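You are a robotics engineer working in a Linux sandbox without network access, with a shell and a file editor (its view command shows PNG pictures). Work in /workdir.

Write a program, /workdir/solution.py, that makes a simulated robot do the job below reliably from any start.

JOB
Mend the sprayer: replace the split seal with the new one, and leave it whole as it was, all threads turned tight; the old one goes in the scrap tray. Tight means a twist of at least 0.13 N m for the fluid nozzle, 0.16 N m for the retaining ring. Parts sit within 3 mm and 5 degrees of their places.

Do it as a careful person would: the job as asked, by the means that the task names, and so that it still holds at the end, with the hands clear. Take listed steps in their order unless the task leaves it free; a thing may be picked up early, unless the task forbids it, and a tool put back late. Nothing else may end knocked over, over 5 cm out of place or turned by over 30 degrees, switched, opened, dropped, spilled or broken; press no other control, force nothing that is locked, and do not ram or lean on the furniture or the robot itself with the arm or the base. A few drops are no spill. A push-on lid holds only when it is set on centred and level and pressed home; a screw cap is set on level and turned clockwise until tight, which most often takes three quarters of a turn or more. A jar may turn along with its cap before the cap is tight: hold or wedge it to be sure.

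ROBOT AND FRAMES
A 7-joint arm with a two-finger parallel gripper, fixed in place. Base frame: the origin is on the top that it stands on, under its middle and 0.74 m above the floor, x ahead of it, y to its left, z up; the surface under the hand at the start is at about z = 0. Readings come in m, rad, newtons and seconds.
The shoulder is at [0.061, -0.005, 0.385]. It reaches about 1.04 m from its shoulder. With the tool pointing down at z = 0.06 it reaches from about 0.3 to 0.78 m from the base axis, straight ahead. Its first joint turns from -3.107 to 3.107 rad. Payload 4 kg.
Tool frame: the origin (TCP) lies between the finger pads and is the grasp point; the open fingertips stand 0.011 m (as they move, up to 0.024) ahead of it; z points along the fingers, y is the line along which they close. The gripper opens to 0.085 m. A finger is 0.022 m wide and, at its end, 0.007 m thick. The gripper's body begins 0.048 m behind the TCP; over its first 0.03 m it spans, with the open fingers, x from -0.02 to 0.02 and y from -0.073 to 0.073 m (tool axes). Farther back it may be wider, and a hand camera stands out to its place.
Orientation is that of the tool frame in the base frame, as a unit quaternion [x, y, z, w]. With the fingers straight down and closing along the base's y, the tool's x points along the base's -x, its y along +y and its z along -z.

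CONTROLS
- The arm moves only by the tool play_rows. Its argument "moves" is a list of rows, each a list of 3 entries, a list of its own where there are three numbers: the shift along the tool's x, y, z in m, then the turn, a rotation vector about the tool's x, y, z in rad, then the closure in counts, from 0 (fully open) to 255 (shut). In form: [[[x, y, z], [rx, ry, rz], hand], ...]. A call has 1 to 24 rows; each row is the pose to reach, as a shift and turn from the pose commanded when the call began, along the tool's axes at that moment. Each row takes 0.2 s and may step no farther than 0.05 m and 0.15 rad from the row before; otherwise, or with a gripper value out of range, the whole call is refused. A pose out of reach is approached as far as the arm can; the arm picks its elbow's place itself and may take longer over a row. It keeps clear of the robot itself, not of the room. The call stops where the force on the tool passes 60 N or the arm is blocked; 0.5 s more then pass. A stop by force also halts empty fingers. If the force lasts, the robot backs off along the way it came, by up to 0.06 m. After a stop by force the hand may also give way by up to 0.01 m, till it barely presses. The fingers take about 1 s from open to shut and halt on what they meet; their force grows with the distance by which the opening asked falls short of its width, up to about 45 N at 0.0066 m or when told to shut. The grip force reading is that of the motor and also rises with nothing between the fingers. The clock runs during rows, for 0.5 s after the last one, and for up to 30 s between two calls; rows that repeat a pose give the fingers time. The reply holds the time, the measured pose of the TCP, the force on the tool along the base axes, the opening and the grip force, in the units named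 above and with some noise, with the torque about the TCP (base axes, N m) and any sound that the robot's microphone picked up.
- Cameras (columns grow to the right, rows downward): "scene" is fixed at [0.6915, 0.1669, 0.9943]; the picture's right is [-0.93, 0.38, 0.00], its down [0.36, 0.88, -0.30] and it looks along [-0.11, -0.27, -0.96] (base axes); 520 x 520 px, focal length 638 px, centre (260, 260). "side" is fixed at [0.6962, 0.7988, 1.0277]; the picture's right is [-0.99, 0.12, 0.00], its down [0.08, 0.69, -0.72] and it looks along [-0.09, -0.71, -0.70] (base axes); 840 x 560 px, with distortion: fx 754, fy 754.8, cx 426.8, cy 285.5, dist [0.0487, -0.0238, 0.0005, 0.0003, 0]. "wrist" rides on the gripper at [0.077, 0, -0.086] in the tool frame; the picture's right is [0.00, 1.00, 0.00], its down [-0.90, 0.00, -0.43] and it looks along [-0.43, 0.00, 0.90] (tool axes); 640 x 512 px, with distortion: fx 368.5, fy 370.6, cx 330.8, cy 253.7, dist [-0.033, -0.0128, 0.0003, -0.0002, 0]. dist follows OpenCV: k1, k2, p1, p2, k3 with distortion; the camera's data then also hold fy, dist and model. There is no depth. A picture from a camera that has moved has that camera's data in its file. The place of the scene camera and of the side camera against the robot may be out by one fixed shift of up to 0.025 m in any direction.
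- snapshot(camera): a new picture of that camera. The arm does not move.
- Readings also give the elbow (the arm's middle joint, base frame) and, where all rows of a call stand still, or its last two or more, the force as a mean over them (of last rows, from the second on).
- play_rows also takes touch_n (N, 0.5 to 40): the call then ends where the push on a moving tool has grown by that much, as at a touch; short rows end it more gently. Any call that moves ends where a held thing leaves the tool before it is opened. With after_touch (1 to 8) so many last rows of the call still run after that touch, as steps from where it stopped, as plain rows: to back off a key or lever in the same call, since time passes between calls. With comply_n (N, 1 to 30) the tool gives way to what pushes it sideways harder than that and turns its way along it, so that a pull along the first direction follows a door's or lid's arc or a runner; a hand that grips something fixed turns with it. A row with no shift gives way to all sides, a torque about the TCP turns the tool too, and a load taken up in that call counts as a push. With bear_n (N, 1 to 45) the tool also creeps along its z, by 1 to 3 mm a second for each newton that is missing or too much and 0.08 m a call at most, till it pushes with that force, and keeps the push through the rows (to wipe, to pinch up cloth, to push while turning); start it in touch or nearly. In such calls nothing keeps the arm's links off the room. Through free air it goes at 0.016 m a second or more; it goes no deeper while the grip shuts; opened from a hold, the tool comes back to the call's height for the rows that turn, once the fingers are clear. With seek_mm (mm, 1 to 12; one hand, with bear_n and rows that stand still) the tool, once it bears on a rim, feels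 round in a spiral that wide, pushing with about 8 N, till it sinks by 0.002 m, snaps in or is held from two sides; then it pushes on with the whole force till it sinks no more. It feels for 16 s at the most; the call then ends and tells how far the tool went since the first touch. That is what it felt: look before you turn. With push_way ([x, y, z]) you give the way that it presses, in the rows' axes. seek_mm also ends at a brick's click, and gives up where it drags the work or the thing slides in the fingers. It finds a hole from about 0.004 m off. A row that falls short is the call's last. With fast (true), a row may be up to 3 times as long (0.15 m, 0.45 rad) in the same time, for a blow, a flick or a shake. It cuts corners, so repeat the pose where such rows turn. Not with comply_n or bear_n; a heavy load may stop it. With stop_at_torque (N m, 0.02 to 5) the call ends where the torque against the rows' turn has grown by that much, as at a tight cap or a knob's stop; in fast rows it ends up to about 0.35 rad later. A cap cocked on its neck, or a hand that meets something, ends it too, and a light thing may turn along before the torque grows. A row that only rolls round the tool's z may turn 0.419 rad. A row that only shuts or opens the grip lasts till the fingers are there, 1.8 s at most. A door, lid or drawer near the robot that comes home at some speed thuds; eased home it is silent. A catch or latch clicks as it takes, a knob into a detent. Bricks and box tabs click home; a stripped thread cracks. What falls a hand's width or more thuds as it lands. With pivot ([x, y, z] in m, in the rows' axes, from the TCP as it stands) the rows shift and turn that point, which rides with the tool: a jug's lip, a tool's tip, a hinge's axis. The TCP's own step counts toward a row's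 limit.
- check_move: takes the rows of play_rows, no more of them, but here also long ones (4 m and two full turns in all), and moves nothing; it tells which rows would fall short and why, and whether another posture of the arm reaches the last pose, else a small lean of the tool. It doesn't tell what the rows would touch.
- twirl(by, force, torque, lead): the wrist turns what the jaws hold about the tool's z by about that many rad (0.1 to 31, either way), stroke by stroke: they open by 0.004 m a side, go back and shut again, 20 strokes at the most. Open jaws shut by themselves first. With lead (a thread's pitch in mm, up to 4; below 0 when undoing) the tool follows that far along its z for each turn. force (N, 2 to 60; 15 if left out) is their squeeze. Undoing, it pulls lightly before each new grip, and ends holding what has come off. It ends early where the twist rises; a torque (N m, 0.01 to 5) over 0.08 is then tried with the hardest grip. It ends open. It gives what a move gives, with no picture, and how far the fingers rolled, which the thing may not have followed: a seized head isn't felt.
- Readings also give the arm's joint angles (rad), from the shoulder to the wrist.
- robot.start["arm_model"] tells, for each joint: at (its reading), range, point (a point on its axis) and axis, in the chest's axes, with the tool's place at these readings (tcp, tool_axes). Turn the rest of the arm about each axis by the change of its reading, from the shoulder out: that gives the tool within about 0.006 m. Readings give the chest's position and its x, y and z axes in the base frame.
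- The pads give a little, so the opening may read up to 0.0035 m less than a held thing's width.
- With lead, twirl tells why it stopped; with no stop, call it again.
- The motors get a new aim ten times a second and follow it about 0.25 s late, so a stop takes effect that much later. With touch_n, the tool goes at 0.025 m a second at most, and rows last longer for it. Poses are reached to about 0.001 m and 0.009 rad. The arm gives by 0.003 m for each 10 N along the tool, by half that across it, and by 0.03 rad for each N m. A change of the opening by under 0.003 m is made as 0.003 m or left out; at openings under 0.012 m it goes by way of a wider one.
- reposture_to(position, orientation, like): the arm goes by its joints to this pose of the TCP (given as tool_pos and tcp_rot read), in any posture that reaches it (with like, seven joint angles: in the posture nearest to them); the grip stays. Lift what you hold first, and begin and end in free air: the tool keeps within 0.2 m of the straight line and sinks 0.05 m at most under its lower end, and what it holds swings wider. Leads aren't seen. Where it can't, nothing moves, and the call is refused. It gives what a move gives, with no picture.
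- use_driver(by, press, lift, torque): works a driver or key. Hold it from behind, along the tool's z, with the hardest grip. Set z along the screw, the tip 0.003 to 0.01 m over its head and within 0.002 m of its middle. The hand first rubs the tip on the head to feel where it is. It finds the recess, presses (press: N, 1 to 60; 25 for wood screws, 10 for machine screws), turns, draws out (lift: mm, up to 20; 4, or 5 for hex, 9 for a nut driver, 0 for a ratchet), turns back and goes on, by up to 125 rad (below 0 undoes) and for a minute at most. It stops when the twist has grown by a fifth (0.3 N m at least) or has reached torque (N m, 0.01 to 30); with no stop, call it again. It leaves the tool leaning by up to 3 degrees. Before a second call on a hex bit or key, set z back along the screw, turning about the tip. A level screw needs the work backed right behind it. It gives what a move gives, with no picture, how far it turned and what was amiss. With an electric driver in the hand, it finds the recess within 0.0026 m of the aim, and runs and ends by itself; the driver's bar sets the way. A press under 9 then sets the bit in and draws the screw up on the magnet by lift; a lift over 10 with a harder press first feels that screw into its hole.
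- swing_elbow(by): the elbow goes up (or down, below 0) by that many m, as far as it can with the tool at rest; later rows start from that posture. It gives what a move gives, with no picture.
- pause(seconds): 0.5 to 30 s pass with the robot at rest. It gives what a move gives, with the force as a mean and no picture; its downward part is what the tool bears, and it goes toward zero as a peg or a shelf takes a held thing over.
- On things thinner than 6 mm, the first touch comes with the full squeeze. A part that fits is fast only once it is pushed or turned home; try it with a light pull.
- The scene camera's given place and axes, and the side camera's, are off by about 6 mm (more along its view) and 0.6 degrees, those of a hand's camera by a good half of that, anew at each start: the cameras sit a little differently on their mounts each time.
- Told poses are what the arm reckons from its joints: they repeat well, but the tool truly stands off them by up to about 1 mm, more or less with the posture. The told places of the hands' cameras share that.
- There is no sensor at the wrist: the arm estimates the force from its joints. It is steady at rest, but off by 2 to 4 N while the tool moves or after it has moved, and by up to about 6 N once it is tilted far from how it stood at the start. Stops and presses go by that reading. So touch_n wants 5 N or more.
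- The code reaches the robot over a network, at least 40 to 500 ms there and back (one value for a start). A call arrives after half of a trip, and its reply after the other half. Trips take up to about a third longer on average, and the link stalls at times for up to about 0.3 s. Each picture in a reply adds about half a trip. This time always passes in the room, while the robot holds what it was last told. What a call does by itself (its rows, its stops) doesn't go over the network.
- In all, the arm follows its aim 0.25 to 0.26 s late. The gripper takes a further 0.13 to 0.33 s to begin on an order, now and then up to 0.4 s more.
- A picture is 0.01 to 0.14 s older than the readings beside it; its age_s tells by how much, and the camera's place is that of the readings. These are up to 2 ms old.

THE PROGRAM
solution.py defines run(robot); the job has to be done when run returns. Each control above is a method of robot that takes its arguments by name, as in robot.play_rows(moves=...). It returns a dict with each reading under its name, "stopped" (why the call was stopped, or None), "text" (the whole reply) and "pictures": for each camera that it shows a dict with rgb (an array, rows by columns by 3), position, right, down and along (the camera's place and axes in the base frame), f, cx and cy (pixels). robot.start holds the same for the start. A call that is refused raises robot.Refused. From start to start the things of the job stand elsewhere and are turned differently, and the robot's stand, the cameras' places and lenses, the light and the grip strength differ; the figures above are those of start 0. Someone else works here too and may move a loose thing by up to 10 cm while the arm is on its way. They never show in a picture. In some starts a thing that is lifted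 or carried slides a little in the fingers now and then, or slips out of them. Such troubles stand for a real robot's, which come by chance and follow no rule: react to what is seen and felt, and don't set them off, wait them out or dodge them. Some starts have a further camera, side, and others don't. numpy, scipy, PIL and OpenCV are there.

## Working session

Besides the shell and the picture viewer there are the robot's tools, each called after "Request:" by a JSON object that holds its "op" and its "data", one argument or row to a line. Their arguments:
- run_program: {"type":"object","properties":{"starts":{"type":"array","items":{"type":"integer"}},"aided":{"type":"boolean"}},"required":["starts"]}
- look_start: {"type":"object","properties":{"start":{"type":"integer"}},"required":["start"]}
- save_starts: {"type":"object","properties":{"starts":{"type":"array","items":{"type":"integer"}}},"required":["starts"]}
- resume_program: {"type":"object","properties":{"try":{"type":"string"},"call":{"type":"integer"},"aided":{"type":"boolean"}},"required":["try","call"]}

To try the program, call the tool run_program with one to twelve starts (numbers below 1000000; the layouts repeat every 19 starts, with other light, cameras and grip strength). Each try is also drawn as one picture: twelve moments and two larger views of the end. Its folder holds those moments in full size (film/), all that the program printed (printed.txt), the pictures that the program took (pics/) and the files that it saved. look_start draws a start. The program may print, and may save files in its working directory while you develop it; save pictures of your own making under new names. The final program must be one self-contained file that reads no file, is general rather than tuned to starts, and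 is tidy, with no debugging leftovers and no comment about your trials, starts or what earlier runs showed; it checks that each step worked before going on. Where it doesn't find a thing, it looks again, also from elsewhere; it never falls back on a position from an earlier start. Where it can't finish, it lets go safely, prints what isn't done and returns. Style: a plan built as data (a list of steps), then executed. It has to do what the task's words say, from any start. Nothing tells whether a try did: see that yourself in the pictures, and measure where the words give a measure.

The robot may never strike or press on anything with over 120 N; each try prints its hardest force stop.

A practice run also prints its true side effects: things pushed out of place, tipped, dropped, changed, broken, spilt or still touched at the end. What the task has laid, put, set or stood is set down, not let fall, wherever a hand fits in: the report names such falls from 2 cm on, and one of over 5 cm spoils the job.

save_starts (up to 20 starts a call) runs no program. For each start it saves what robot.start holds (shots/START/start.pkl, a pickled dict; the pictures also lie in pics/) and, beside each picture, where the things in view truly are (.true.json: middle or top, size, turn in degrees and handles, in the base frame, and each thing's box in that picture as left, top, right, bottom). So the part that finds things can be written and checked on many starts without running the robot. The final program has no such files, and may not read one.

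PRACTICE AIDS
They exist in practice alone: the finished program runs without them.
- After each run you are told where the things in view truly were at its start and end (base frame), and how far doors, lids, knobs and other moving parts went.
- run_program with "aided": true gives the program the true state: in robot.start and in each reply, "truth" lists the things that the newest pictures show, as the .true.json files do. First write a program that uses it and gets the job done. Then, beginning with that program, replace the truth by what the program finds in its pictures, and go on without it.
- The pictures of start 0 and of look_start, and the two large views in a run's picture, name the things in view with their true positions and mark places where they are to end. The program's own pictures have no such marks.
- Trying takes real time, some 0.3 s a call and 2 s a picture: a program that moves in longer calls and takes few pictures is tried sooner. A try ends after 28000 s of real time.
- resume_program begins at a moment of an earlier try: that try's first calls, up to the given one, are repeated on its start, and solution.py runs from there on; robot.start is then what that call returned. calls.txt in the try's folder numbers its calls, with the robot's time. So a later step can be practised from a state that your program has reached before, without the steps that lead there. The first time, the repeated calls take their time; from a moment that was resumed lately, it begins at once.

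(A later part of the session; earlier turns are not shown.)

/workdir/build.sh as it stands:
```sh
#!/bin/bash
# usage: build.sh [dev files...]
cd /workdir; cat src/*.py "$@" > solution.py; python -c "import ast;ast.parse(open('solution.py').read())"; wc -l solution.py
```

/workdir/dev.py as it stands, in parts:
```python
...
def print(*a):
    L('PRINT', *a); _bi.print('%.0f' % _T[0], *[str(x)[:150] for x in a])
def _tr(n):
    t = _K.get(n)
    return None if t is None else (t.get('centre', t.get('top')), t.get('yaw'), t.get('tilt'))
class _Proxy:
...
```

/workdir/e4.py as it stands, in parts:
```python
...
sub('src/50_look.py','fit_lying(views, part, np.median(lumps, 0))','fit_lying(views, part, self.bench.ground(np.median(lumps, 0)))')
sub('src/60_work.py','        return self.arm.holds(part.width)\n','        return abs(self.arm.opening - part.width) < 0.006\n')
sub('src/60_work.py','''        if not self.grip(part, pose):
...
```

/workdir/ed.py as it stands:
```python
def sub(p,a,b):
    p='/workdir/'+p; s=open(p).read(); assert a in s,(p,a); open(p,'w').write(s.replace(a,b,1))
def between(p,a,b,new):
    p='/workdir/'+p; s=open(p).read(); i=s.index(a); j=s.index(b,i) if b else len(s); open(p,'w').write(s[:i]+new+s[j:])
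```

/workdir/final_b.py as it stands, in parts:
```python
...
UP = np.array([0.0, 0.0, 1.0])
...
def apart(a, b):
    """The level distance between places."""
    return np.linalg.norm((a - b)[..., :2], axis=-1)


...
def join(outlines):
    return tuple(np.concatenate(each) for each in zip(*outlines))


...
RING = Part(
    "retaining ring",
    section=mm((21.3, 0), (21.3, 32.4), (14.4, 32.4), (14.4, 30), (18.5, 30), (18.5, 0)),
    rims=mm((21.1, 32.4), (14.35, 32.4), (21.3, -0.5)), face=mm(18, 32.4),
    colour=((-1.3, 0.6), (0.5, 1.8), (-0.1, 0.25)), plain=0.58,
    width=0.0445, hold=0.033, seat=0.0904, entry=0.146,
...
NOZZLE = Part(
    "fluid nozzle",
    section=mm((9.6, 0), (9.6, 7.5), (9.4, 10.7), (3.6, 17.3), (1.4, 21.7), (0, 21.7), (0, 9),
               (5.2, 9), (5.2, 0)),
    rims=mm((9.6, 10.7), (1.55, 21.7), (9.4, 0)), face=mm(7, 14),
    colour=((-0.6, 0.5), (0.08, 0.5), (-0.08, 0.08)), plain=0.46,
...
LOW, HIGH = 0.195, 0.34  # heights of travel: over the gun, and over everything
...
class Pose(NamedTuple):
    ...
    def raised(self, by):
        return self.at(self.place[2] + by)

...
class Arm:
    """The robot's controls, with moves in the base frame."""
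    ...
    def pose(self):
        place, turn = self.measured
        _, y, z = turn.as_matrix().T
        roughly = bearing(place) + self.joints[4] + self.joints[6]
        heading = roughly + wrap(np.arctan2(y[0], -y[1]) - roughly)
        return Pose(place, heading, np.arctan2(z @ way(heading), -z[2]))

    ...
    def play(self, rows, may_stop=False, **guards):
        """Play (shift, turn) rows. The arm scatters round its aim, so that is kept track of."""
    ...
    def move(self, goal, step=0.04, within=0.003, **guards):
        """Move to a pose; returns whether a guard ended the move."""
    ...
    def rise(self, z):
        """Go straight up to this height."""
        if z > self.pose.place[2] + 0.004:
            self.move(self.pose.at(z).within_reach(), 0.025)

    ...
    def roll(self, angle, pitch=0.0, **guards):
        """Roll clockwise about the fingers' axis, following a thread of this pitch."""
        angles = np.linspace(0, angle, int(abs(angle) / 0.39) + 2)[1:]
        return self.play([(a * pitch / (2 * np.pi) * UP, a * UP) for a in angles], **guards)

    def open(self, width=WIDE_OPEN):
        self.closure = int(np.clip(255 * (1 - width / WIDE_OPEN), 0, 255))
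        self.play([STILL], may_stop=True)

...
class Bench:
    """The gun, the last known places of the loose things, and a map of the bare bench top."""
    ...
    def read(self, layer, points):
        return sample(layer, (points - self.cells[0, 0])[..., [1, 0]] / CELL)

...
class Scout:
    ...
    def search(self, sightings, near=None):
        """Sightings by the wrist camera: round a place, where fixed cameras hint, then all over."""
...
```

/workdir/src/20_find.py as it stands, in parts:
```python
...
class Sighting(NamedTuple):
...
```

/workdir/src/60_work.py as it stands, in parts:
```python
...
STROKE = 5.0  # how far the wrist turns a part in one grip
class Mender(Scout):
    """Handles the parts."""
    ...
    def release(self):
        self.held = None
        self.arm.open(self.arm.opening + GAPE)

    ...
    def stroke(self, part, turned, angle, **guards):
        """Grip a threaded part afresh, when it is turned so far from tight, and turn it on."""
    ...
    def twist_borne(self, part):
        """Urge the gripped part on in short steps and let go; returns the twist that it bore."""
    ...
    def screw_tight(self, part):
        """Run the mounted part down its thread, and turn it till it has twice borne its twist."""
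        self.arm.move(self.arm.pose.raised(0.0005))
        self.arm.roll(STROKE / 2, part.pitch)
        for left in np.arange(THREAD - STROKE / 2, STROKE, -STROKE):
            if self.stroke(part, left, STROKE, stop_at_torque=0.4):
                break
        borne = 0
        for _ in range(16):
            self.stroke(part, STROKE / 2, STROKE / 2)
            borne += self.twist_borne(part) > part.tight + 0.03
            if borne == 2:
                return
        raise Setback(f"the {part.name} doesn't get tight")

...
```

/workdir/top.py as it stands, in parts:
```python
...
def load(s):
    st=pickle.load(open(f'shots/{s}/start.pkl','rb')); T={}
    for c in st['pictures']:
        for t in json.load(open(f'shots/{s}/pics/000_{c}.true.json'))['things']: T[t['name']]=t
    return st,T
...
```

```bash
cd /workdir; for s in $(seq 163 174); do echo -n "$s: "; grep -h "twist_borne\|mount  fl\|mount  ret\|cap_error" runs/033_start$s/log.txt | sed -E 's/.*twist_borne +(\w)\w+ \w+ -> (\S{4}).*\], (\S+), .*/\1:\2@\3/; s/.*mount.*\], (\S+), .*/| m@\1/; s/.*cap_error  -> (\S+).*\], (\S+), .*/C\1@\2/' | tr '\n' ' '; echo; done; for s in 165 172; do sed -n '/mount  retain/,/cap_error/p' runs/033_start$s/log.txt | cut -c1-170 | head -12; grep -n "fit_in_hand\|height_on" runs/033_start$s/log.txt | tail -9| cut -c1-200; done; grep STEP runs/033_start169/log.txt
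```

```text
163: | m@-76.0 f:0.03@-93.0 f:0.11@-95.0 f:0.19@-96.0 f:0.23@-97.0 C0.1554@8.0 C0.0245@0.0 | m@-80.0 r:0.57@-81.0 r:0.34@-81.0 C0.0245@0.0 
164: | m@11.0 f:0.20@-7.0 f:0.09@-8.0 f:0.17@-8.0 C-0.1378@83.0 C-0.0157@90.0 | m@6.0 r:0.56@5.0 r:0.61@5.0 C-0.0244@90.0 
165: | m@56.0 f:0.21@38.0 f:0.25@37.0 C0.1542@145.0 C0.0058@135.0 | m@64.0 r:-0.0@-12.0 r:0.80@-79.0 r:0.75@-79.0 C-0.0902@129.0 C-0.0902@129.0 C-0.0116@135.0 | m@-157.0 r:0.48@-157.0 r:0.43@-157.0 C0.0058@135.0 
166: | m@-78.0 f:0.10@-95.0 f:0.16@-96.0 f:0.03@-96.0 f:0.12@-97.0 f:0.12@-98.0 f:0.10@-98.0 f:0.20@-99.0 C-0.1769@-9.0 C-0.0110@0.0 | m@-78.0 r:0.68@-79.0 r:0.71@-79.0 C-0.0198@0.0 
167: | m@57.0 f:0.25@41.0 f:0.21@40.0 C-0.0015@136.0 | m@61.0 r:0.67@60.0 r:0.54@60.0 C0.0247@137.0 
168: | m@11.0 f:0.24@-7.0 f:0.24@-8.0 C-0.0007@90.0 | m@13.0 r:0.97@12.0 r:0.83@12.0 C0.0081@90.0 
169: | m@103.0 f:0.11@85.0 f:0.11@84.0 f:0.13@84.0 f:0.08@83.0 f:0.11@82.0 f:0.15@82.0 f:0.09@81.0 f:0.10@81.0 f:0.09@80.0 f:0.15@80.0 f:0.15@79.0 f:0.17@79.0 f:0.06@78.0 f:0.10@78.0 f:0.10@77.0 f:0.20@77.0 C0.0062@-179.0 | m@104.0 r:0.31@103.0 r:0.39@103.0 C0.0062@-180.0 
170: | m@54.0 f:0.30@37.0 f:0.22@36.0 C0.0155@136.0 | m@59.0 r:0.63@58.0 r:0.55@58.0 C-0.0020@136.0 
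171: | m@57.0 f:0.00@40.0 f:0.12@39.0 f:0.31@39.0 f:0.12@38.0 f:0.05@37.0 f:0.25@36.0 C-0.1576@126.0 C-0.0005@135.0 | m@55.0 r:0.45@55.0 r:0.30@55.0 C-0.0180@135.0 
172: | m@-122.0 f:0.21@-139.0 f:0.30@-140.0 C0.0002@-45.0 | m@-121.0 r:0.01@161.0 r:0.89@94.0 r:0.94@94.0 C-0.2006@-56.0 C-0.1656@-54.0 C-0.0086@-45.0 | m@17.0 r:0.54@16.0 r:0.54@16.0 C0.0002@-45.0 
173: | m@147.0 f:0.15@131.0 f:0.14@130.0 f:0.14@128.0 f:0.21@127.0 f:0.19@126.0 C-0.0107@-136.0 | m@148.0 r:0.71@147.0 r:0.71@147.0 C-0.0107@-136.0 
174: | m@67.0 f:0.21@51.0 f:0.16@50.0 C-0.0415@133.0 C0.0109@135.0 | m@57.0 r:0.35@57.0 r:0.32@57.0 C0.0022@135.0 
 723.2 #362 mount  retaining ring -> None ([0.513, 0.088, 0.112], 64.0, 0)
 724.4 #363   . play_ 2  [0.5125, 0.0882, 0.1302] F [-0.9, -2.1, -2.0] Tz 0.11 w 0.0445 j [-0.073, -0.08] 
 727.1 #364   . play_ 7  [0.5125, 0.088, 0.1295] F [-2.4, -1.1, -2.9] Tz 0.19 w 0.0445 j [0.81, -1.761] 
 728.6 #365   . play_ 1  [0.5128, 0.0881, 0.1299] F [-0.7, -0.3, -2.5] Tz 0.29 w 0.0532 j [0.808, -1.763] 
 733.1 #366   . play_ 13  [0.5137, 0.0879, 0.1306] F [0.2, -0.6, -1.6] Tz -0.18 w 0.0532 j [-0.934, 1.681] 
 734.3 #367   . play_ 2  [0.5129, 0.0871, 0.1274] F [-1.1, -0.4, -1.2] Tz -0.05 w 0.0532 j [-0.927, 1.674] 
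 736.6 #368   . play_ 1  [0.5135, 0.0881, 0.1267] F [1.4, 1.3, -1.5] Tz 0.18 w 0.0445 j [-0.925, 1.674] 
 741.2 #369   . play_ 13 {'stop_at_torque': 0.4} [0.5126, 0.0882, 0.1252] F [-4.5, 1.8, -2.5] Tz 0.07 w 0.0445 j [0.969, -1.663] 
 742.6 #370   . play_ 1  [0.5135, 0.0878, 0.1262] F [-1.2, -0.2, -2.8] Tz -0.14 w 0.0532 j [0.969, -1.658] 
 747.1 #371   . play_ 13  [0.5133, 0.0879, 0.1264] F [-0.5, -1.0, -2.6] Tz 0.0 w 0.0532 j [-0.908, 1.688] 
 748.3 #372   . play_ 2  [0.513, 0.088, 0.1262] F [-0.7, -0.6, -2.5] Tz -0.05 w 0.0532 j [-0.904, 1.684] 
 750.6 #373   . play_ 1  [0.5131, 0.0884, 0.1265] F [0.8, 1.0, -0.4] Tz -0.04 w 0.0449 j [-0.906, 1.684] 
384: 648.0 #321 height_on_gun  air cap -> -0.0000 ([0.513, 0.089, 0.13], 145.0, 0)
417: 705.8 #353 fit_in_hand   0.0030 -> [[-0.     -0.      0.0333], 0.6852] ([0.641, 0.08, 0.017], 59.0, 0)
421: 711.7 #357 fit_in_hand   0.0002 -> [[ 0.0002 -0.      0.0333], 0.6437] ([0.513, 0.089, 0.175], 62.0, 0)
422: 711.7 #357 fit_in_hand   0.0050 -> [[0.0002 0.     0.0333], 0.6454] ([0.513, 0.089, 0.175], 62.0, 0)
491: 838.6 #423 height_on_gun  retaining ring -> 0.0004 ([0.513, 0.089, 0.107], -79.0, 0)
575:1005.0 #502 fit_in_hand   0.0030 -> [[-0.     -0.      0.0335], 0.6932] ([0.64, 0.081, 0.017], -159.0, 0)
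579:1010.8 #506 fit_in_hand   0.0002 -> [[ 0.0001 -0.      0.0335], 0.6542] ([0.514, 0.089, 0.174], -157.0, 0)
580:1010.8 #506 fit_in_hand   0.0050 -> [[0.0001 0.     0.0335], 0.6573] ([0.514, 0.089, 0.174], -157.0, 0)
636:1118.4 #560 height_on_gun  retaining ring -> 0.0003 ([0.513, 0.089, 0.107], -157.0, 0)
 563.5 #338 mount  retaining ring -> None ([0.442, -0.124, 0.111], -121.0, 0)
 564.4 #339   . play_ 2  [0.4412, -0.1242, 0.1293] F [-1.4, -0.2, -0.9] Tz 0.02 w 0.0445 j [-0.016, -0.021] 
 566.8 #340   . play_ 7  [0.4411, -0.1243, 0.129] F [-3.2, 1.8, 0.4] Tz -0.13 w 0.0445 j [0.841, -1.644] 
 568.1 #341   . play_ 1  [0.4419, -0.1247, 0.1299] F [-0.6, 0.5, 0.8] Tz -0.19 w 0.0531 j [0.843, -1.648] 
 572.4 #342   . play_ 13  [0.442, -0.1249, 0.1289] F [-0.2, 0.6, -0.2] Tz -0.11 w 0.0531 j [-0.944, 1.548] 
 573.3 #343   . play_ 2  [0.4413, -0.1246, 0.1277] F [-0.1, 0.7, 0.1] Tz -0.07 w 0.0531 j [-0.939, 1.541] 
 575.2 #344   . play_ 1  [0.4418, -0.124, 0.1278] F [2.4, 1.9, -0.1] Tz -0.05 w 0.0445 j [-0.939, 1.541] 
 579.5 #345   . play_ 13 {'stop_at_torque': 0.4} [0.4415, -0.1237, 0.1266] F [-0.3, 2.9, 0.0] Tz -0.08 w 0.0445 j [0.799, -1.656] 
 580.6 #346   . play_ 1  [0.442, -0.1249, 0.1267] F [-0.1, 0.2, 0.0] Tz -0.11 w 0.0531 j [0.796, -1.648] 
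 584.9 #347   . play_ 13  [0.4417, -0.1244, 0.1257] F [-0.5, 1.1, -0.2] Tz -0.08 w 0.0531 j [-0.937, 1.543] 
 585.8 #348   . play_ 2  [0.4405, -0.1246, 0.1258] F [-0.6, 0.9, 0.0] Tz -0.1 w 0.0531 j [-0.934, 1.541] 
 587.5 #349   . play_ 1  [0.4415, -0.1238, 0.1262] F [1.9, 2.3, 0.1] Tz -0.02 w 0.0448 j [-0.937, 1.548] 
376: 529.6 #316 height_on_gun  air cap -> 0.0003 ([0.442, -0.124, 0.13], -45.0, 0)
393: 549.9 #331 fit_in_hand   0.0030 -> [[-0.0005 -0.      0.0331], 0.7017] ([0.461, -0.02, 0.017], -76.0, 0)
397: 555.4 #335 fit_in_hand   0.0002 -> [[-0.0004 -0.      0.0331], 0.7202] ([0.443, -0.124, 0.175], -121.0, 0)
398: 555.4 #335 fit_in_hand   0.0050 -> [[-0.0004 -0.      0.0331], 0.7195] ([0.443, -0.124, 0.175], -121.0, 0)
465: 659.4 #399 height_on_gun  retaining ring -> 0.0001 ([0.442, -0.124, 0.107], 94.0, 0)
548: 797.1 #477 fit_in_hand   0.0030 -> [[-0.0007 -0.      0.0331], 0.6983] ([0.46, -0.02, 0.017], 62.0, 0)
552: 802.5 #481 fit_in_hand   0.0002 -> [[-0.0005 -0.      0.0331], 0.7201] ([0.443, -0.124, 0.174], 17.0, 0)
553: 802.5 #481 fit_in_hand   0.0050 -> [[0.0001 0.     0.0331], 0.7179] ([0.443, -0.124, 0.174], 17.0, 0)
610: 895.6 #536 height_on_gun  retaining ring -> 0.0001 ([0.442, -0.124, 0.107], 16.0, 0)
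   0.0 #0 STEP find the gun
  53.7 #32 STEP find the new seal
  68.1 #41 STEP find the scrap tray
  78.3 #48 STEP take off the retaining ring
 165.6 #83 STEP take off the air cap
 192.3 #98 STEP take off the fluid nozzle
 277.1 #134 STEP take off the air baffle
 304.1 #149 STEP put the split seal in the scrap tray
 334.5 #166 STEP put on the new seal
 387.8 #196 STEP put on the air baffle
 440.3 #226 STEP screw the fluid nozzle on tight
 800.9 #463 STEP put on the air cap
 849.4 #490 STEP line up the cap and screw the retaining ring on tight
1002.7 #574 STEP take the hand away
```

```bash
cd /workdir && cat > eng.py <<'EOF'
import glob,re,sys
for f in sorted(sum([glob.glob('runs/%s*/log.txt'%p) for p in sys.argv[1:]],[])):
    L=open(f).read().split('\n')
    z=lambda l:(round(float(re.search(r'\[\S+ \S+ (\S+)\]',l)[1])*1000,1),float(re.search(r'F \[\S+ \S+ (\S+)\]',l)[1]))
    for i,l in enumerate(L):
        m=re.search(r'mount  (fluid|retain).*, (\S+)\], (\S+), (\d+)\)',l)
        if m:
            e=next((x for x in L[i:] if 'height_on_gun' in x or 'PRINT' in x),'')
            k=re.search(r'\], (\S+), \d+\)',e)
            off=[x for x in L[:i] if 'fit_in_hand   0.003' in x][-1]; off=float(re.search(r'(\S+)\s*\], ',off.split('->')[1])[1])
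            if k: print(m[1][0],'%4d'%((float(m[3])-float(k[1]))%360),f[5:-8],'true z',m[2],'tilt',m[4],'off %.1f'%(off*1000),z(L[i-1]),z(L[i+1]),z(L[i+2]),L[i-1][-60:] if 'stopped' not in L[i-1] else '')
EOF
python eng.py 025 027 031 033 | sort -k1,1 -k2,2n | awk '{print}' | cut -c1-130
```

```text
f   16 025_start140 true z 0.13 tilt 0 off 26.2 (145.4, 1.7) (145.4, 1.6) (144.7, -2.4) 
f   16 025_start141 true z 0.13 tilt 0 off 25.9 (145.1, 1.5) (145.2, -1.0) (144.7, -2.5) 
f   17 025_start142 true z 0.13 tilt 0 off 25.9 (144.8, 1.9) (144.8, 0.0) (144.1, -3.2) 
f   17 027_start162 true z 0.13 tilt 0 off 26.0 (145.6, 2.5) (145.6, 2.0) (145.1, -1.1) 
f   17 031_start202 true z 0.13 tilt 0 off 26.1 (145.4, 1.8) (145.4, -0.4) (145.3, -2.7) 
f   17 033_start167 true z 0.13 tilt 0 off 25.7 (144.6, 2.7) (144.6, 2.5) (144.3, 3.4) 
f   17 033_start174 true z 0.13 tilt 0 off 26.2 (143.6, 0.0) (143.6, -0.2) (143.1, -4.1) 
f   18 025_start147 true z 0.13 tilt 0 off 25.8 (145.5, 1.1) (145.6, 0.7) (145.0, -2.3) 
f   18 025_start148 true z 0.13 tilt 0 off 25.9 (145.1, 0.9) (145.1, 0.8) (144.7, -0.5) 
f   18 027_start151 true z 0.13 tilt 0 off 25.6 (145.3, 0.8) (145.3, 0.2) (144.5, -2.7) 
f   18 027_start152 true z 0.13 tilt 0 off 26.4 (145.5, 0.7) (145.5, 0.3) (145.1, 2.7) 
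f   18 027_start154 true z 0.13 tilt 0 off 26.3 (147.2, 1.8) (147.2, 1.2) (146.8, -1.5) 
f   18 027_start156 true z 0.13 tilt 0 off 26.0 (145.4, -1.0) (145.3, -1.0) (145.2, -0.8) 
f   18 027_start159 true z 0.13 tilt 0 off 25.9 (145.3, -0.8) (145.3, -1.2) (144.9, -1.5) 
f   18 033_start170 true z 0.13 tilt 0 off 25.7 (144.8, 4.0) (144.8, 0.9) (144.3, -2.1) 
f   18 033_start172 true z 0.13 tilt 0 off 26.4 (145.4, -0.5) (145.4, -0.7) (144.9, -2.3) 
f   19 025_start121 true z 0.13 tilt 0 off 25.8 (145.0, 1.3) (145.0, -1.3) (144.5, -2.7) 
f   19 025_start143 true z 0.13 tilt 0 off 25.6 (145.3, 1.0) (145.3, 0.8) (144.4, -2.3) 
f   19 027_start153 true z 0.13 tilt 0 off 26.0 (145.1, 4.0) (145.1, 3.6) (144.8, -0.4) 
f   19 027_start155 true z 0.13 tilt 0 off 26.2 (146.5, 0.8) (146.5, 1.0) (146.0, -0.8) 
f   19 027_start160 true z 0.13 tilt 0 off 26.4 (145.7, -0.3) (145.7, -3.0) (145.2, -3.4) 
f   19 031_start208 true z 0.13 tilt 0 off 26.1 (145.8, 1.3) (145.8, 1.0) (145.3, -2.3) 
f   19 033_start164 true z 0.13 tilt 0 off 26.3 (145.9, 0.9) (145.9, -1.5) (145.4, -0.7) 
f   19 033_start165 true z 0.13 tilt 0 off 25.4 (144.9, -0.2) (144.9, -0.5) (144.1, -4.5) 
f   19 033_start168 true z 0.13 tilt 0 off 26.3 (145.8, 0.4) (145.8, 0.4) (145.3, -0.6) 
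f   20 025_start145 true z 0.13 tilt 0 off 25.9 (145.9, 2.1) (145.9, -0.5) (145.8, 3.6) 
f   20 025_start150 true z 0.13 tilt 0 off 26.8 (145.4, 2.5) (145.4, 2.6) (144.9, -1.0) 
f   20 027_start157 true z 0.13 tilt 0 off 26.2 (145.0, 0.2) (145.0, 0.4) (144.7, -4.1) 
f   20 027_start161 true z 0.13 tilt 0 off 26.2 (145.3, 2.6) (145.3, 2.4) (144.8, -1.9) 
f   21 025_start146 true z 0.13 tilt 0 off 26.3 (146.1, 1.6) (146.1, -0.8) (145.0, -1.1) 
f   21 025_start149 true z 0.13 tilt 0 off 26.2 (145.8, 2.5) (145.8, 2.5) (145.3, 0.6) 
f   21 033_start163 true z 0.13 tilt 0 off 26.1 (145.4, 1.9) (145.4, -1.1) (144.9, -3.2) 
f   21 033_start166 true z 0.13 tilt 0 off 26.5 (145.7, 0.3) (145.7, -0.2) (145.2, -3.1) 
f   21 033_start171 true z 0.13 tilt 0 off 25.8 (145.4, 1.1) (145.4, 0.9) (144.5, -5.0) 
f   21 033_start173 true z 0.13 tilt 0 off 25.9 (145.2, -0.1) (145.2, -0.5) (144.6, -2.1) 
f   26 033_start169 true z 0.13 tilt 0 off 25.9 (145.7, 0.7) (145.7, 0.9) (145.2, -3.5) 
f   35 027_start158 true z 0.13 tilt 1 off 26.2 (145.7, 1.1) (145.7, 0.9) (144.9, -3.0) 
f   76 025_start144 true z 0.13 tilt 0 off 26.1 (145.7, -1.2) (145.7, -4.8) (145.5, -3.7) 
r    0 025_start142 true z 0.111 tilt 0 off 33.1 (127.2, 2.0) (127.3, -1.1) (126.4, -3.8) 
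r    0 025_start145 true z 0.111 tilt 0 off 32.9 (128.0, 3.8) (128.0, 3.6) (127.8, 1.2) 
r    0 027_start155 true z 0.111 tilt 0 off 33.5 (129.5, 1.0) (129.5, 0.7) (129.0, -1.3) 
r    0 027_start159 true z 0.111 tilt 0 off 33.0 (128.0, 0.4) (128.0, -2.3) (127.5, -4.5) 
r    0 033_start165 true z 0.111 tilt 0 off 33.5 (128.1, -0.6) (128.1, -3.8) (127.6, -3.9) 
r    0 033_start171 true z 0.111 tilt 0 off 33.2 (128.4, -0.9) (128.4, -0.1) (127.6, -3.5) 
r    0 033_start174 true z 0.111 tilt 0 off 32.8 (127.2, 0.9) (127.2, -1.0) (126.7, -3.9) 
r    1 025_start121 true z 0.111 tilt 0 off 32.8 (127.5, 0.9) (127.5, -1.5) (127.2, -4.4) 
r    1 025_start140 true z 0.111 tilt 0 off 32.9 (127.8, 1.3) (127.8, -1.3) (127.1, -2.0) 
r    1 025_start141 true z 0.111 tilt 0 off 33.0 (127.5, 2.0) (127.6, -0.8) (126.8, -2.3) 
r    1 025_start144 true z 0.111 tilt 0 off 33.2 (128.3, -1.0) (128.3, -1.2) (127.7, -5.9) 
r    1 025_start146 true z 0.111 tilt 0 off 33.1 (128.5, 1.3) (128.5, 0.6) (127.4, -1.1) 
r    1 025_start147 true z 0.111 tilt 0 off 33.2 (128.3, 1.2) (128.3, -3.4) (127.8, -2.2) 
r    1 025_start148 true z 0.111 tilt 0 off 33.1 (127.9, 0.4) (127.9, 0.2) (127.5, -1.7) 
r    1 025_start149 true z 0.111 tilt 0 off 33.2 (130.9, 2.0) (130.9, 1.8) (130.3, -1.8) 
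r    1 025_start150 true z 0.111 tilt 0 off 33.2 (127.6, 0.8) (127.6, -1.6) (126.9, -2.4) 
r    1 027_start151 true z 0.111 tilt 0 off 33.1 (128.5, 1.7) (128.4, 1.9) (127.7, -2.3) 
r    1 027_start152 true z 0.111 tilt 0 off 33.3 (128.5, 2.4) (128.5, -0.2) (128.0, -0.4) 
r    1 027_start153 true z 0.111 tilt 0 off 33.1 (127.5, 3.1) (127.5, 0.1) (126.8, 0.1) 
r    1 027_start154 true z 0.111 tilt 0 off 33.2 (128.1, 1.1) (128.1, -1.5) (127.6, -1.3) 
r    1 027_start156 true z 0.111 tilt 0 off 33.8 (128.5, 1.6) (128.5, 1.2) (128.5, -0.1) 
r    1 027_start157 true z 0.111 tilt 0 off 33.2 (127.8, 1.3) (127.8, 1.0) (127.2, -4.3) 
r    1 027_start158 true z 0.111 tilt 0 off 32.9 (127.9, 3.0) (127.9, 3.7) (127.1, -0.9) 
r    1 027_start160 true z 0.111 tilt 0 off 33.3 (128.2, 0.4) (128.2, -1.9) (127.8, -3.4) 
r    1 027_start161 true z 0.111 tilt 0 off 33.3 (127.7, 1.8) (127.7, 1.0) (127.3, -1.4) 
r    1 027_start162 true z 0.111 tilt 0 off 33.5 (128.6, 2.8) (128.6, -0.1) (128.1, 1.2) 
r    1 031_start202 true z 0.111 tilt 0 off 33.3 (127.9, 1.5) (127.9, -1.7) (127.5, 1.0) 
r    1 031_start208 true z 0.111 tilt 0 off 33.0 (128.1, 1.5) (128.1, -2.1) (127.6, -3.1) 
r    1 033_start163 true z 0.111 tilt 0 off 32.8 (127.4, 2.4) (127.4, 2.7) (126.9, -2.1) 
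r    1 033_start164 true z 0.111 tilt 0 off 33.2 (128.4, 0.9) (128.4, -2.0) (127.8, -2.2) 
r    1 033_start166 true z 0.111 tilt 0 off 32.5 (127.5, 0.5) (127.5, -2.6) (127.0, -3.6) 
r    1 033_start167 true z 0.111 tilt 0 off 33.2 (128.0, 1.3) (128.0, 1.3) (127.3, 2.5) 
r    1 033_start168 true z 0.111 tilt 0 off 32.9 (127.8, 1.8) (127.8, -1.0) (127.2, -3.0) 
r    1 033_start169 true z 0.111 tilt 0 off 32.8 (128.2, 2.0) (128.1, 0.7) (127.8, -0.5) 
r    1 033_start170 true z 0.111 tilt 0 off 33.0 (127.7, 1.8) (127.7, -0.6) (127.1, -0.9) 
r    1 033_start172 true z 0.111 tilt 0 off 33.1 (127.7, 1.2) (127.7, -1.1) (127.2, -2.0) 
r    1 033_start173 true z 0.111 tilt 0 off 33.0 (127.7, 0.8) (127.7, 0.7) (126.8, -1.1) 
r    2 025_start143 true z 0.111 tilt 0 off 33.4 (128.8, -0.4) (128.8, -3.4) (128.1, -1.9) 
r  143 033_start165 true z 0.112 tilt 0 off 33.3 (128.9, -2.7) (130.2, -2.0) (129.5, -2.9) 
r  145 033_start172 true z 0.111 tilt 0 off 33.1 (127.7, -5.3) (129.3, -0.9) (129.0, 0.4) 
```

```bash
cd /workdir && sed -n '/mount  fluid/,/height_on_gun/p' runs/033_start169/log.txt | cut -c1-150 | sed -n '18,45p'; python - <<'EOF'
import pickle,glob
g=[pickle.load(open(x,'rb'))[1] for x in sorted(glob.glob('/workdir/runs/033_start169/p0*.pkl'))]
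print(sorted({(r['width'],r['grasp_force']) for r in g if r['grasp_force']>5})[:8])
EOF
cat > exe.py <<'EOF'

def run(robot):
    a = Arm(robot); a.closure = 255
    def yaw():
        T = a.reading.get('truth', []); y = [t['yaw'] for t in T if t['name'] == 'fluid nozzle']
        return y[0] if y else ([t['yaw'] for t in robot.snapshot(camera='wrist')['truth'] if t['name'] == 'fluid nozzle'] + [999])[0]
    def sweep(name, step, n):
        out = []
        for _ in range(n):
            a.play([(np.zeros(3), step * UP)]); out.append((np.degrees(a.pose.heading), yaw(), a.reading['torque'][2]))
        _bi.print(name, ' '.join('%d/%d/%.2f' % (out[k][0], out[k][1], np.mean([o[2] for o in out[k:k + 4]])) for k in range(0, n, 4)))
    sweep('cw', 0.035, 100); sweep('ccw', -0.035, 100); sweep('cw', 0.035, 100)
EOF
./build.sh dev.py exe.py
```

```text
 509.5 #260   . play_ 1  [0.4999, -0.2259, 0.1426] F [1.9, -0.3, 1.3] Tz 0.01 w 0.0189 j [-0.99, 1.726] 
 514.7 #261   . play_ 13 {'stop_at_torque': 0.4} [0.4998, -0.2251, 0.1416] F [1.9, 2.1, 0.3] Tz 0.05 w 0.0189 j [1.063, -1.705] 
 516.1 #262   . play_ 1  [0.4993, -0.226, 0.1419] F [-0.5, 0.6, 0.2] Tz 0.06 w 0.0275 j [1.061, -1.693] 
 519.8 #263   . play_ 10  [0.4994, -0.2261, 0.1419] F [0.6, 0.4, -0.3] Tz 0.03 w 0.0275 j [-0.382, 0.908] 
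 521.0 #264   . play_ 2  [0.4993, -0.2261, 0.1418] F [0.7, -1.2, 0.3] Tz 0.01 w 0.0275 j [-0.384, 0.913] 
 522.5 #265   . play_ 1  [0.4994, -0.2262, 0.1417] F [1.7, -1.7, -0.8] Tz 0.0 w 0.0189 j [-0.384, 0.911] 
 525.3 #266   . play_ 7  [0.4999, -0.2262, 0.1414] F [1.6, -1.3, -1.1] Tz 0.13 w 0.0189 j [0.274, -0.997] 
 526.3 #267   . play_ 1  [0.4999, -0.2262, 0.1415] F [4.9, 0.2, -0.9] Tz 0.1 w 0.0189 j [0.284, -1.023] 
 527.3 #268   . play_ 1  [0.4998, -0.226, 0.1415] F [3.6, -0.4, -0.1] Tz 0.05 w 0.0189 j [0.29, -1.044] 
 528.3 #269   . play_ 1  [0.4999, -0.2259, 0.1415] F [3.5, 0.0, 0.5] Tz 0.11 w 0.0189 j [0.3, -1.066] 
 529.3 #270   . play_ 1  [0.4999, -0.2259, 0.1415] F [2.7, -1.1, 0.6] Tz 0.14 w 0.0189 j [0.309, -1.091] 
 530.4 #271   . play_ 1  [0.4999, -0.2258, 0.1416] F [2.5, -0.5, 0.4] Tz 0.16 w 0.0189 j [0.318, -1.115] 
 531.4 #272   . play_ 1  [0.4999, -0.2257, 0.1416] F [3.4, -1.8, -1.0] Tz 0.22 w 0.0189 j [0.323, -1.131] 
 532.8 #273   . play_ 1  [0.4988, -0.2257, 0.1415] F [-0.3, -0.3, -0.2] Tz 0.06 w 0.0275 j [0.325, -1.138] 
 532.8 #273 twist_borne  fluid nozzle -> 0.1133 ([0.5, -0.225, 0.126], 85.0, 0)
 533.8 #274   . play_ 1  [0.4988, -0.2258, 0.1414] F [-0.3, -0.3, -0.1] Tz 0.07 w 0.0275 j [0.325, -1.138] 
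 536.7 #275   . play_ 7  [0.4991, -0.2261, 0.1416] F [0.4, 0.1, -0.9] Tz 0.13 w 0.0275 j [-0.571, 0.768] 
 537.9 #276   . play_ 2  [0.499, -0.2259, 0.1418] F [-0.1, 0.1, 0.2] Tz 0.12 w 0.0275 j [-0.569, 0.764] 
 539.4 #277   . play_ 1  [0.4993, -0.2262, 0.1418] F [0.4, -1.4, 0.2] Tz 0.2 w 0.0189 j [-0.567, 0.764] 
 542.2 #278   . play_ 7  [0.4996, -0.2263, 0.1415] F [2.6, -0.2, 0.0] Tz 0.18 w 0.0189 j [0.225, -1.047] 
 543.2 #279   . play_ 1  [0.4995, -0.2264, 0.1415] F [2.5, 0.5, 0.9] Tz 0.12 w 0.0189 j [0.232, -1.066] 
 544.2 #280   . play_ 1  [0.4995, -0.2264, 0.1415] F [4.0, -0.4, 2.1] Tz 0.21 w 0.0189 j [0.241, -1.093] 
 545.2 #281   . play_ 1  [0.4994, -0.2265, 0.1415] F [4.6, 0.0, 0.2] Tz 0.15 w 0.0189 j [0.25, -1.115] 
 546.2 #282   . play_ 1  [0.4995, -0.2263, 0.1415] F [2.7, -0.2, 0.8] Tz 0.16 w 0.0189 j [0.258, -1.136] 
 547.2 #283   . play_ 1  [0.4995, -0.2262, 0.1415] F [2.7, -0.5, 2.1] Tz 0.22 w 0.0189 j [0.264, -1.154] 
 548.3 #284   . play_ 1  [0.4996, -0.2259, 0.1415] F [4.5, -0.1, 1.2] Tz 0.26 w 0.0189 j [0.274, -1.18] 
 550.1 #285   . play_ 1  [0.499, -0.2259, 0.1407] F [0.5, -1.0, 0.8] Tz 0.1 w 0.0275 j [0.276, -1.187] 
 550.1 #285 twist_borne  fluid nozzle -> 0.1133 ([0.5, -0.225, 0.126], 84.0, 0)
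[(0.0189, 47.0), (0.0189, 47.1), (0.0279, 46.6), (0.0279, 47.4), (0.03, 46.7), (0.0304, 47.1), (0.0309, 47.2), (0.0315, 46.3)]
1600 solution.py
```

Request:
{"op": "resume_program", "data": {
  "try": "033_start169",
  "call": 265,
  "aided": true
}}

```text
start 169: the program ran to its end; ended at 822 s after 301 calls; force stops 0; side effects: gun nozzle is still touched; picture: runs/034_start169/film.png
truly, at the start (base frame, m): new seal middle [0.607, -0.283, 0.004], turned -48.0 degrees; air cap middle [0.5, -0.225, 0.13], turned -180.0 degrees; retaining ring middle [0.5, -0.225, 0.107], turned 180.0 degrees; gun scrap top [0.212, -0.398, 0.004], turned -163.0 degrees
truly, at the end (base frame, m): new seal middle [0.499, -0.225, 0.102], turned -44.0 degrees; air baffle middle [0.5, -0.225, 0.11], turned 154.0 degrees; air cap middle [0.501, -0.36, 0.016], turned 168.0 degrees; fluid nozzle middle [0.5, -0.225, 0.126], turned 85.0 degrees; retaining ring middle [0.559, -0.12, 0.017], turned 118.0 degrees; split seal middle [0.212, -0.403, 0.008], turned 138.0 degrees; gun scrap top [0.212, -0.398, 0.004], turned -163.0 degrees; scrap tray middle [0.212, -0.398, 0.013], turned -163.0 degrees; gun leaflet middle [0.558, -0.606, 0.133], turned 172.0 degrees
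cw 42/178/0.04 34/170/0.03 26/162/0.08 18/154/0.11 10/146/0.11 2/138/0.09 -5/130/0.12 -14/122/0.14 -21/114/0.17 -29/106/0.17 -37/98/0.28 -45/91/0.33 -53/88/0.34 -61/87/0.16 -69/86/0.20 -77/86/0.28 -85/85/0.29 -94/84/0.18 -102/84/0.15 -110/84/0.22 -117/83/0.23 -126/83/0.20 -133/82/0.21 -142/82/0.32 -150/82/0.29
ccw -155/81/-0.14 -146/82/-0.21 -139/83/-0.24 -131/84/-0.12 -122/85/-0.10 -114/86/-0.04 -106/87/-0.11 -98/91/0.00 -90/99/0.04 -82/108/0.05 -73/116/0.14 -66/124/0.08 -58/132/0.07 -49/140/0.07 -41/148/0.06 -34/156/0.04 -26/165/-0.02 -17/173/0.01 -9/-179/0.00 -1/-170/0.00 6/-162/0.01 14/-154/0.08 22/-146/0.04 30/-138/-0.04 38/-129/-0.03
cw 42/-126/0.02 34/-133/0.07 26/-141/0.09 18/-149/0.10 10/-157/0.08 2/-165/0.11 -5/-173/0.14 -13/180/0.18 -22/171/0.13 -29/163/0.14 -37/155/0.19 -46/147/0.15 -54/139/0.05 -61/131/0.04 -69/123/0.08 -78/115/0.11 -86/107/0.16 -93/100/0.25 -101/93/0.35 -109/90/0.38 -117/88/0.33 -126/87/0.21 -134/87/0.21 -141/87/0.28 -149/85/0.27
```

```bash
cd /workdir && python - <<'EOF'
from ed import sub
sub('src/60_work.py', '''        self.arm.move(self.arm.pose.raised(0.0005))
        self.arm.roll(STROKE / 2, part.pitch)
''', '''        self.arm.roll(STROKE / 2, bear_n=5)
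''')
sub('src/60_work.py', '''        for _ in range(16):
            self.stroke(part, STROKE / 2, STROKE / 2)
            borne += self.twist_borne(part) > part.tight + 0.03
''', '''        for angle in (2.5, 2.15, 1.8) * 6:  # the pads hold better at some angles than at others
            self.stroke(part, STROKE / 2, angle)
            borne += self.twist_borne(part) > part.tight
''')
EOF
grep -h GUN runs/033_start165/log.txt runs/033_start172/log.txt runs/033_start169/log.txt; grep -h "mount  fluid" runs/033_start169/log.txt
cat > exf.py <<'EOF'

def run(robot):
    global _LOG
    _LOG = open('log.txt', 'w')
    r = _Proxy(robot); m = Mender(r); _M[0] = m; m.arm.closure = 255; r.snapshot(camera='wrist')
    G = np.array([[0.5128, 0.0886, 0], [0.4418, -0.1238, 0], [0.5, -0.2253, 0]])
    m.bench = Bench(Sighting(G[apart(G, m.arm.pose.place).argmin()]))
    part = RING if m.arm.opening > 0.03 else NOZZLE
    _bi.print([(n, _tr(n)) for n in ('air cap', part.name)])
    m.screw_tight(part); m.release(); m.arm.rise(LOW); r.snapshot(camera='wrist')
    _bi.print([(n, _tr(n)) for n in ('air cap', part.name)])
    L = open('log.txt').read().split('\n'); _bi.print('\n'.join(l[:260] for l in L[:3] + [l for l in L if 'borne' in l]))
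EOF
./build.sh dev.py exf.py
```

```text
  51.9 #31 GUN [ 0.513   0.0879 -0.0001] 135.166937569572 0.6614035750681131 ([0.513, 0.089, 0.13], 135.0, 0)
  43.0 #31 GUN [ 0.4411 -0.1243 -0.0004] -45.00902797300197 0.6744890636117415 ([0.442, -0.124, 0.13], -45.0, 0)
  53.7 #32 GUN [ 0.4994 -0.2259  0.0004] -179.85556269347376 0.6858726271509085 ([0.5, -0.225, 0.13], -180.0, 0)
 468.2 #243 mount  fluid nozzle -> None ([0.5, -0.225, 0.13], 103.0, 0)
1599 solution.py
```

Request:
{"op": "resume_program", "data": {
  "try": "033_start165",
  "call": 362,
  "aided": true
}}

```text
start 165: the program ran to its end; ended at 812 s after 45 calls; force stops 0; side effects: none; picture: runs/035_start165/film.png
truly, at the start (base frame, m): new seal middle [0.701, -0.251, 0.004], turned 70.0 degrees; air cap middle [0.513, 0.089, 0.13], turned 135.0 degrees; fluid nozzle middle [0.513, 0.089, 0.126], turned 135.0 degrees; retaining ring middle [0.513, 0.089, 0.107], turned 135.0 degrees; gun scrap top [0.14, 0.233, 0.004], turned 121.0 degrees; gun leaflet middle [0.364, -0.243, 0.133], turned 122.0 degrees
truly, at the end (base frame, m): new seal middle [0.513, 0.088, 0.102], turned 58.0 degrees; air cap middle [0.513, 0.088, 0.13], turned 134.0 degrees; fluid nozzle middle [0.513, 0.089, 0.126], turned 37.0 degrees; retaining ring middle [0.513, 0.089, 0.107], turned 48.0 degrees; split seal middle [0.135, 0.228, 0.008], turned -178.0 degrees; gun scrap top [0.14, 0.233, 0.004], turned 121.0 degrees; gun leaflet middle [0.364, -0.243, 0.133], turned 122.0 degrees; scrap tray middle [0.14, 0.233, 0.013], turned 121.0 degrees
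[('air cap', ([0.513, 0.088, 0.13], 134.0, 0)), ('retaining ring', ([0.513, 0.088, 0.114], 64.0, 0))]
[('air cap', ([0.513, 0.088, 0.13], 134.0, 0)), ('retaining ring', ([0.513, 0.089, 0.107], 48.0, 0))]
 728.2 #2   . play_ 7 {'bear_n': 5} [0.5128, 0.0883, 0.1275] F [-3.5, 0.1, 2.8] Tz 0.07 w 0.0445 j [0.593, -1.922] 
 730.0 #3   . play_ 1  [0.5128, 0.0884, 0.1275] F [-0.9, -0.3, -2.0] Tz 0.05 w 0.0532 j [0.593, -1.922] 
 734.6 #4   . play_ 13  [0.5135, 0.0875, 0.1254] F [-0.1, -0.4, -2.6] Tz -0.03 w 0.0532 j [-0.997, 1.628] 
 791.6 #30 twist_borne  retaining ring -> 0.4600 ([0.513, 0.089, 0.107], 48.0, 0)
 808.3 #42 twist_borne  retaining ring -> 0.8467 ([0.513, 0.089, 0.107], 48.0, 0)
```

Request:
{"op": "resume_program", "data": {
  "try": "033_start172",
  "call": 338,
  "aided": true
}}

```text
start 172: the program ran to its end; ended at 645 s after 48 calls; force stops 0; side effects: none; picture: runs/036_start172/film.png
truly, at the start (base frame, m): new seal middle [0.296, 0.276, 0.004], turned -133.0 degrees; air cap middle [0.442, -0.124, 0.13], turned -45.0 degrees; fluid nozzle middle [0.442, -0.124, 0.126], turned -45.0 degrees; retaining ring middle [0.442, -0.124, 0.107], turned -45.0 degrees; gun scrap top [0.715, -0.27, 0.004], turned -70.0 degrees
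truly, at the end (base frame, m): new seal middle [0.442, -0.124, 0.102], turned 159.0 degrees; air cap middle [0.442, -0.124, 0.13], turned -44.0 degrees; fluid nozzle middle [0.442, -0.124, 0.126], turned -140.0 degrees; retaining ring middle [0.442, -0.124, 0.107], turned -137.0 degrees; split seal middle [0.724, -0.272, 0.008], turned -49.0 degrees; gun scrap top [0.715, -0.27, 0.004], turned -70.0 degrees; gun leaflet middle [0.743, 0.057, 0.133], turned -58.0 degrees; scrap tray middle [0.715, -0.27, 0.013], turned -70.0 degrees
[('air cap', ([0.442, -0.124, 0.13], -44.0, 0)), ('retaining ring', ([0.442, -0.124, 0.112], -121.0, 0))]
[('air cap', ([0.442, -0.124, 0.13], -44.0, 0)), ('retaining ring', ([0.442, -0.124, 0.107], -137.0, 0))]
 567.8 #2   . play_ 7 {'bear_n': 5} [0.4415, -0.124, 0.1271] F [-3.1, 2.3, 5.8] Tz -0.02 w 0.0445 j [0.651, -1.777] 
 569.4 #3   . play_ 1  [0.4415, -0.124, 0.1271] F [-0.7, 0.4, 1.3] Tz -0.06 w 0.0531 j [0.651, -1.777] 
 573.7 #4   . play_ 13  [0.4419, -0.1254, 0.1255] F [-1.8, 1.6, 0.1] Tz -0.12 w 0.0531 j [-0.934, 1.548] 
 628.5 #33 twist_borne  retaining ring -> 0.3500 ([0.442, -0.124, 0.107], -137.0, 0)
 642.0 #45 twist_borne  retaining ring -> 0.6633 ([0.442, -0.124, 0.107], -137.0, 0)
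```

```bash
cd /workdir && ./build.sh && diff final_b.py solution.py; ./build.sh dev.py
```

```text
1503 solution.py
1354,1355c1354
<         self.arm.move(self.arm.pose.raised(0.0005))
<         self.arm.roll(STROKE / 2, part.pitch)
---
>         self.arm.roll(STROKE / 2, bear_n=5)
1360,1362c1359,1361
<         for _ in range(16):
<             self.stroke(part, STROKE / 2, STROKE / 2)
<             borne += self.twist_borne(part) > part.tight + 0.03
---
>         for angle in (2.5, 2.15, 1.8) * 6:  # the pads hold better at some angles than at others
>             self.stroke(part, STROKE / 2, angle)
>             borne += self.twist_borne(part) > part.tight
1587 solution.py
```

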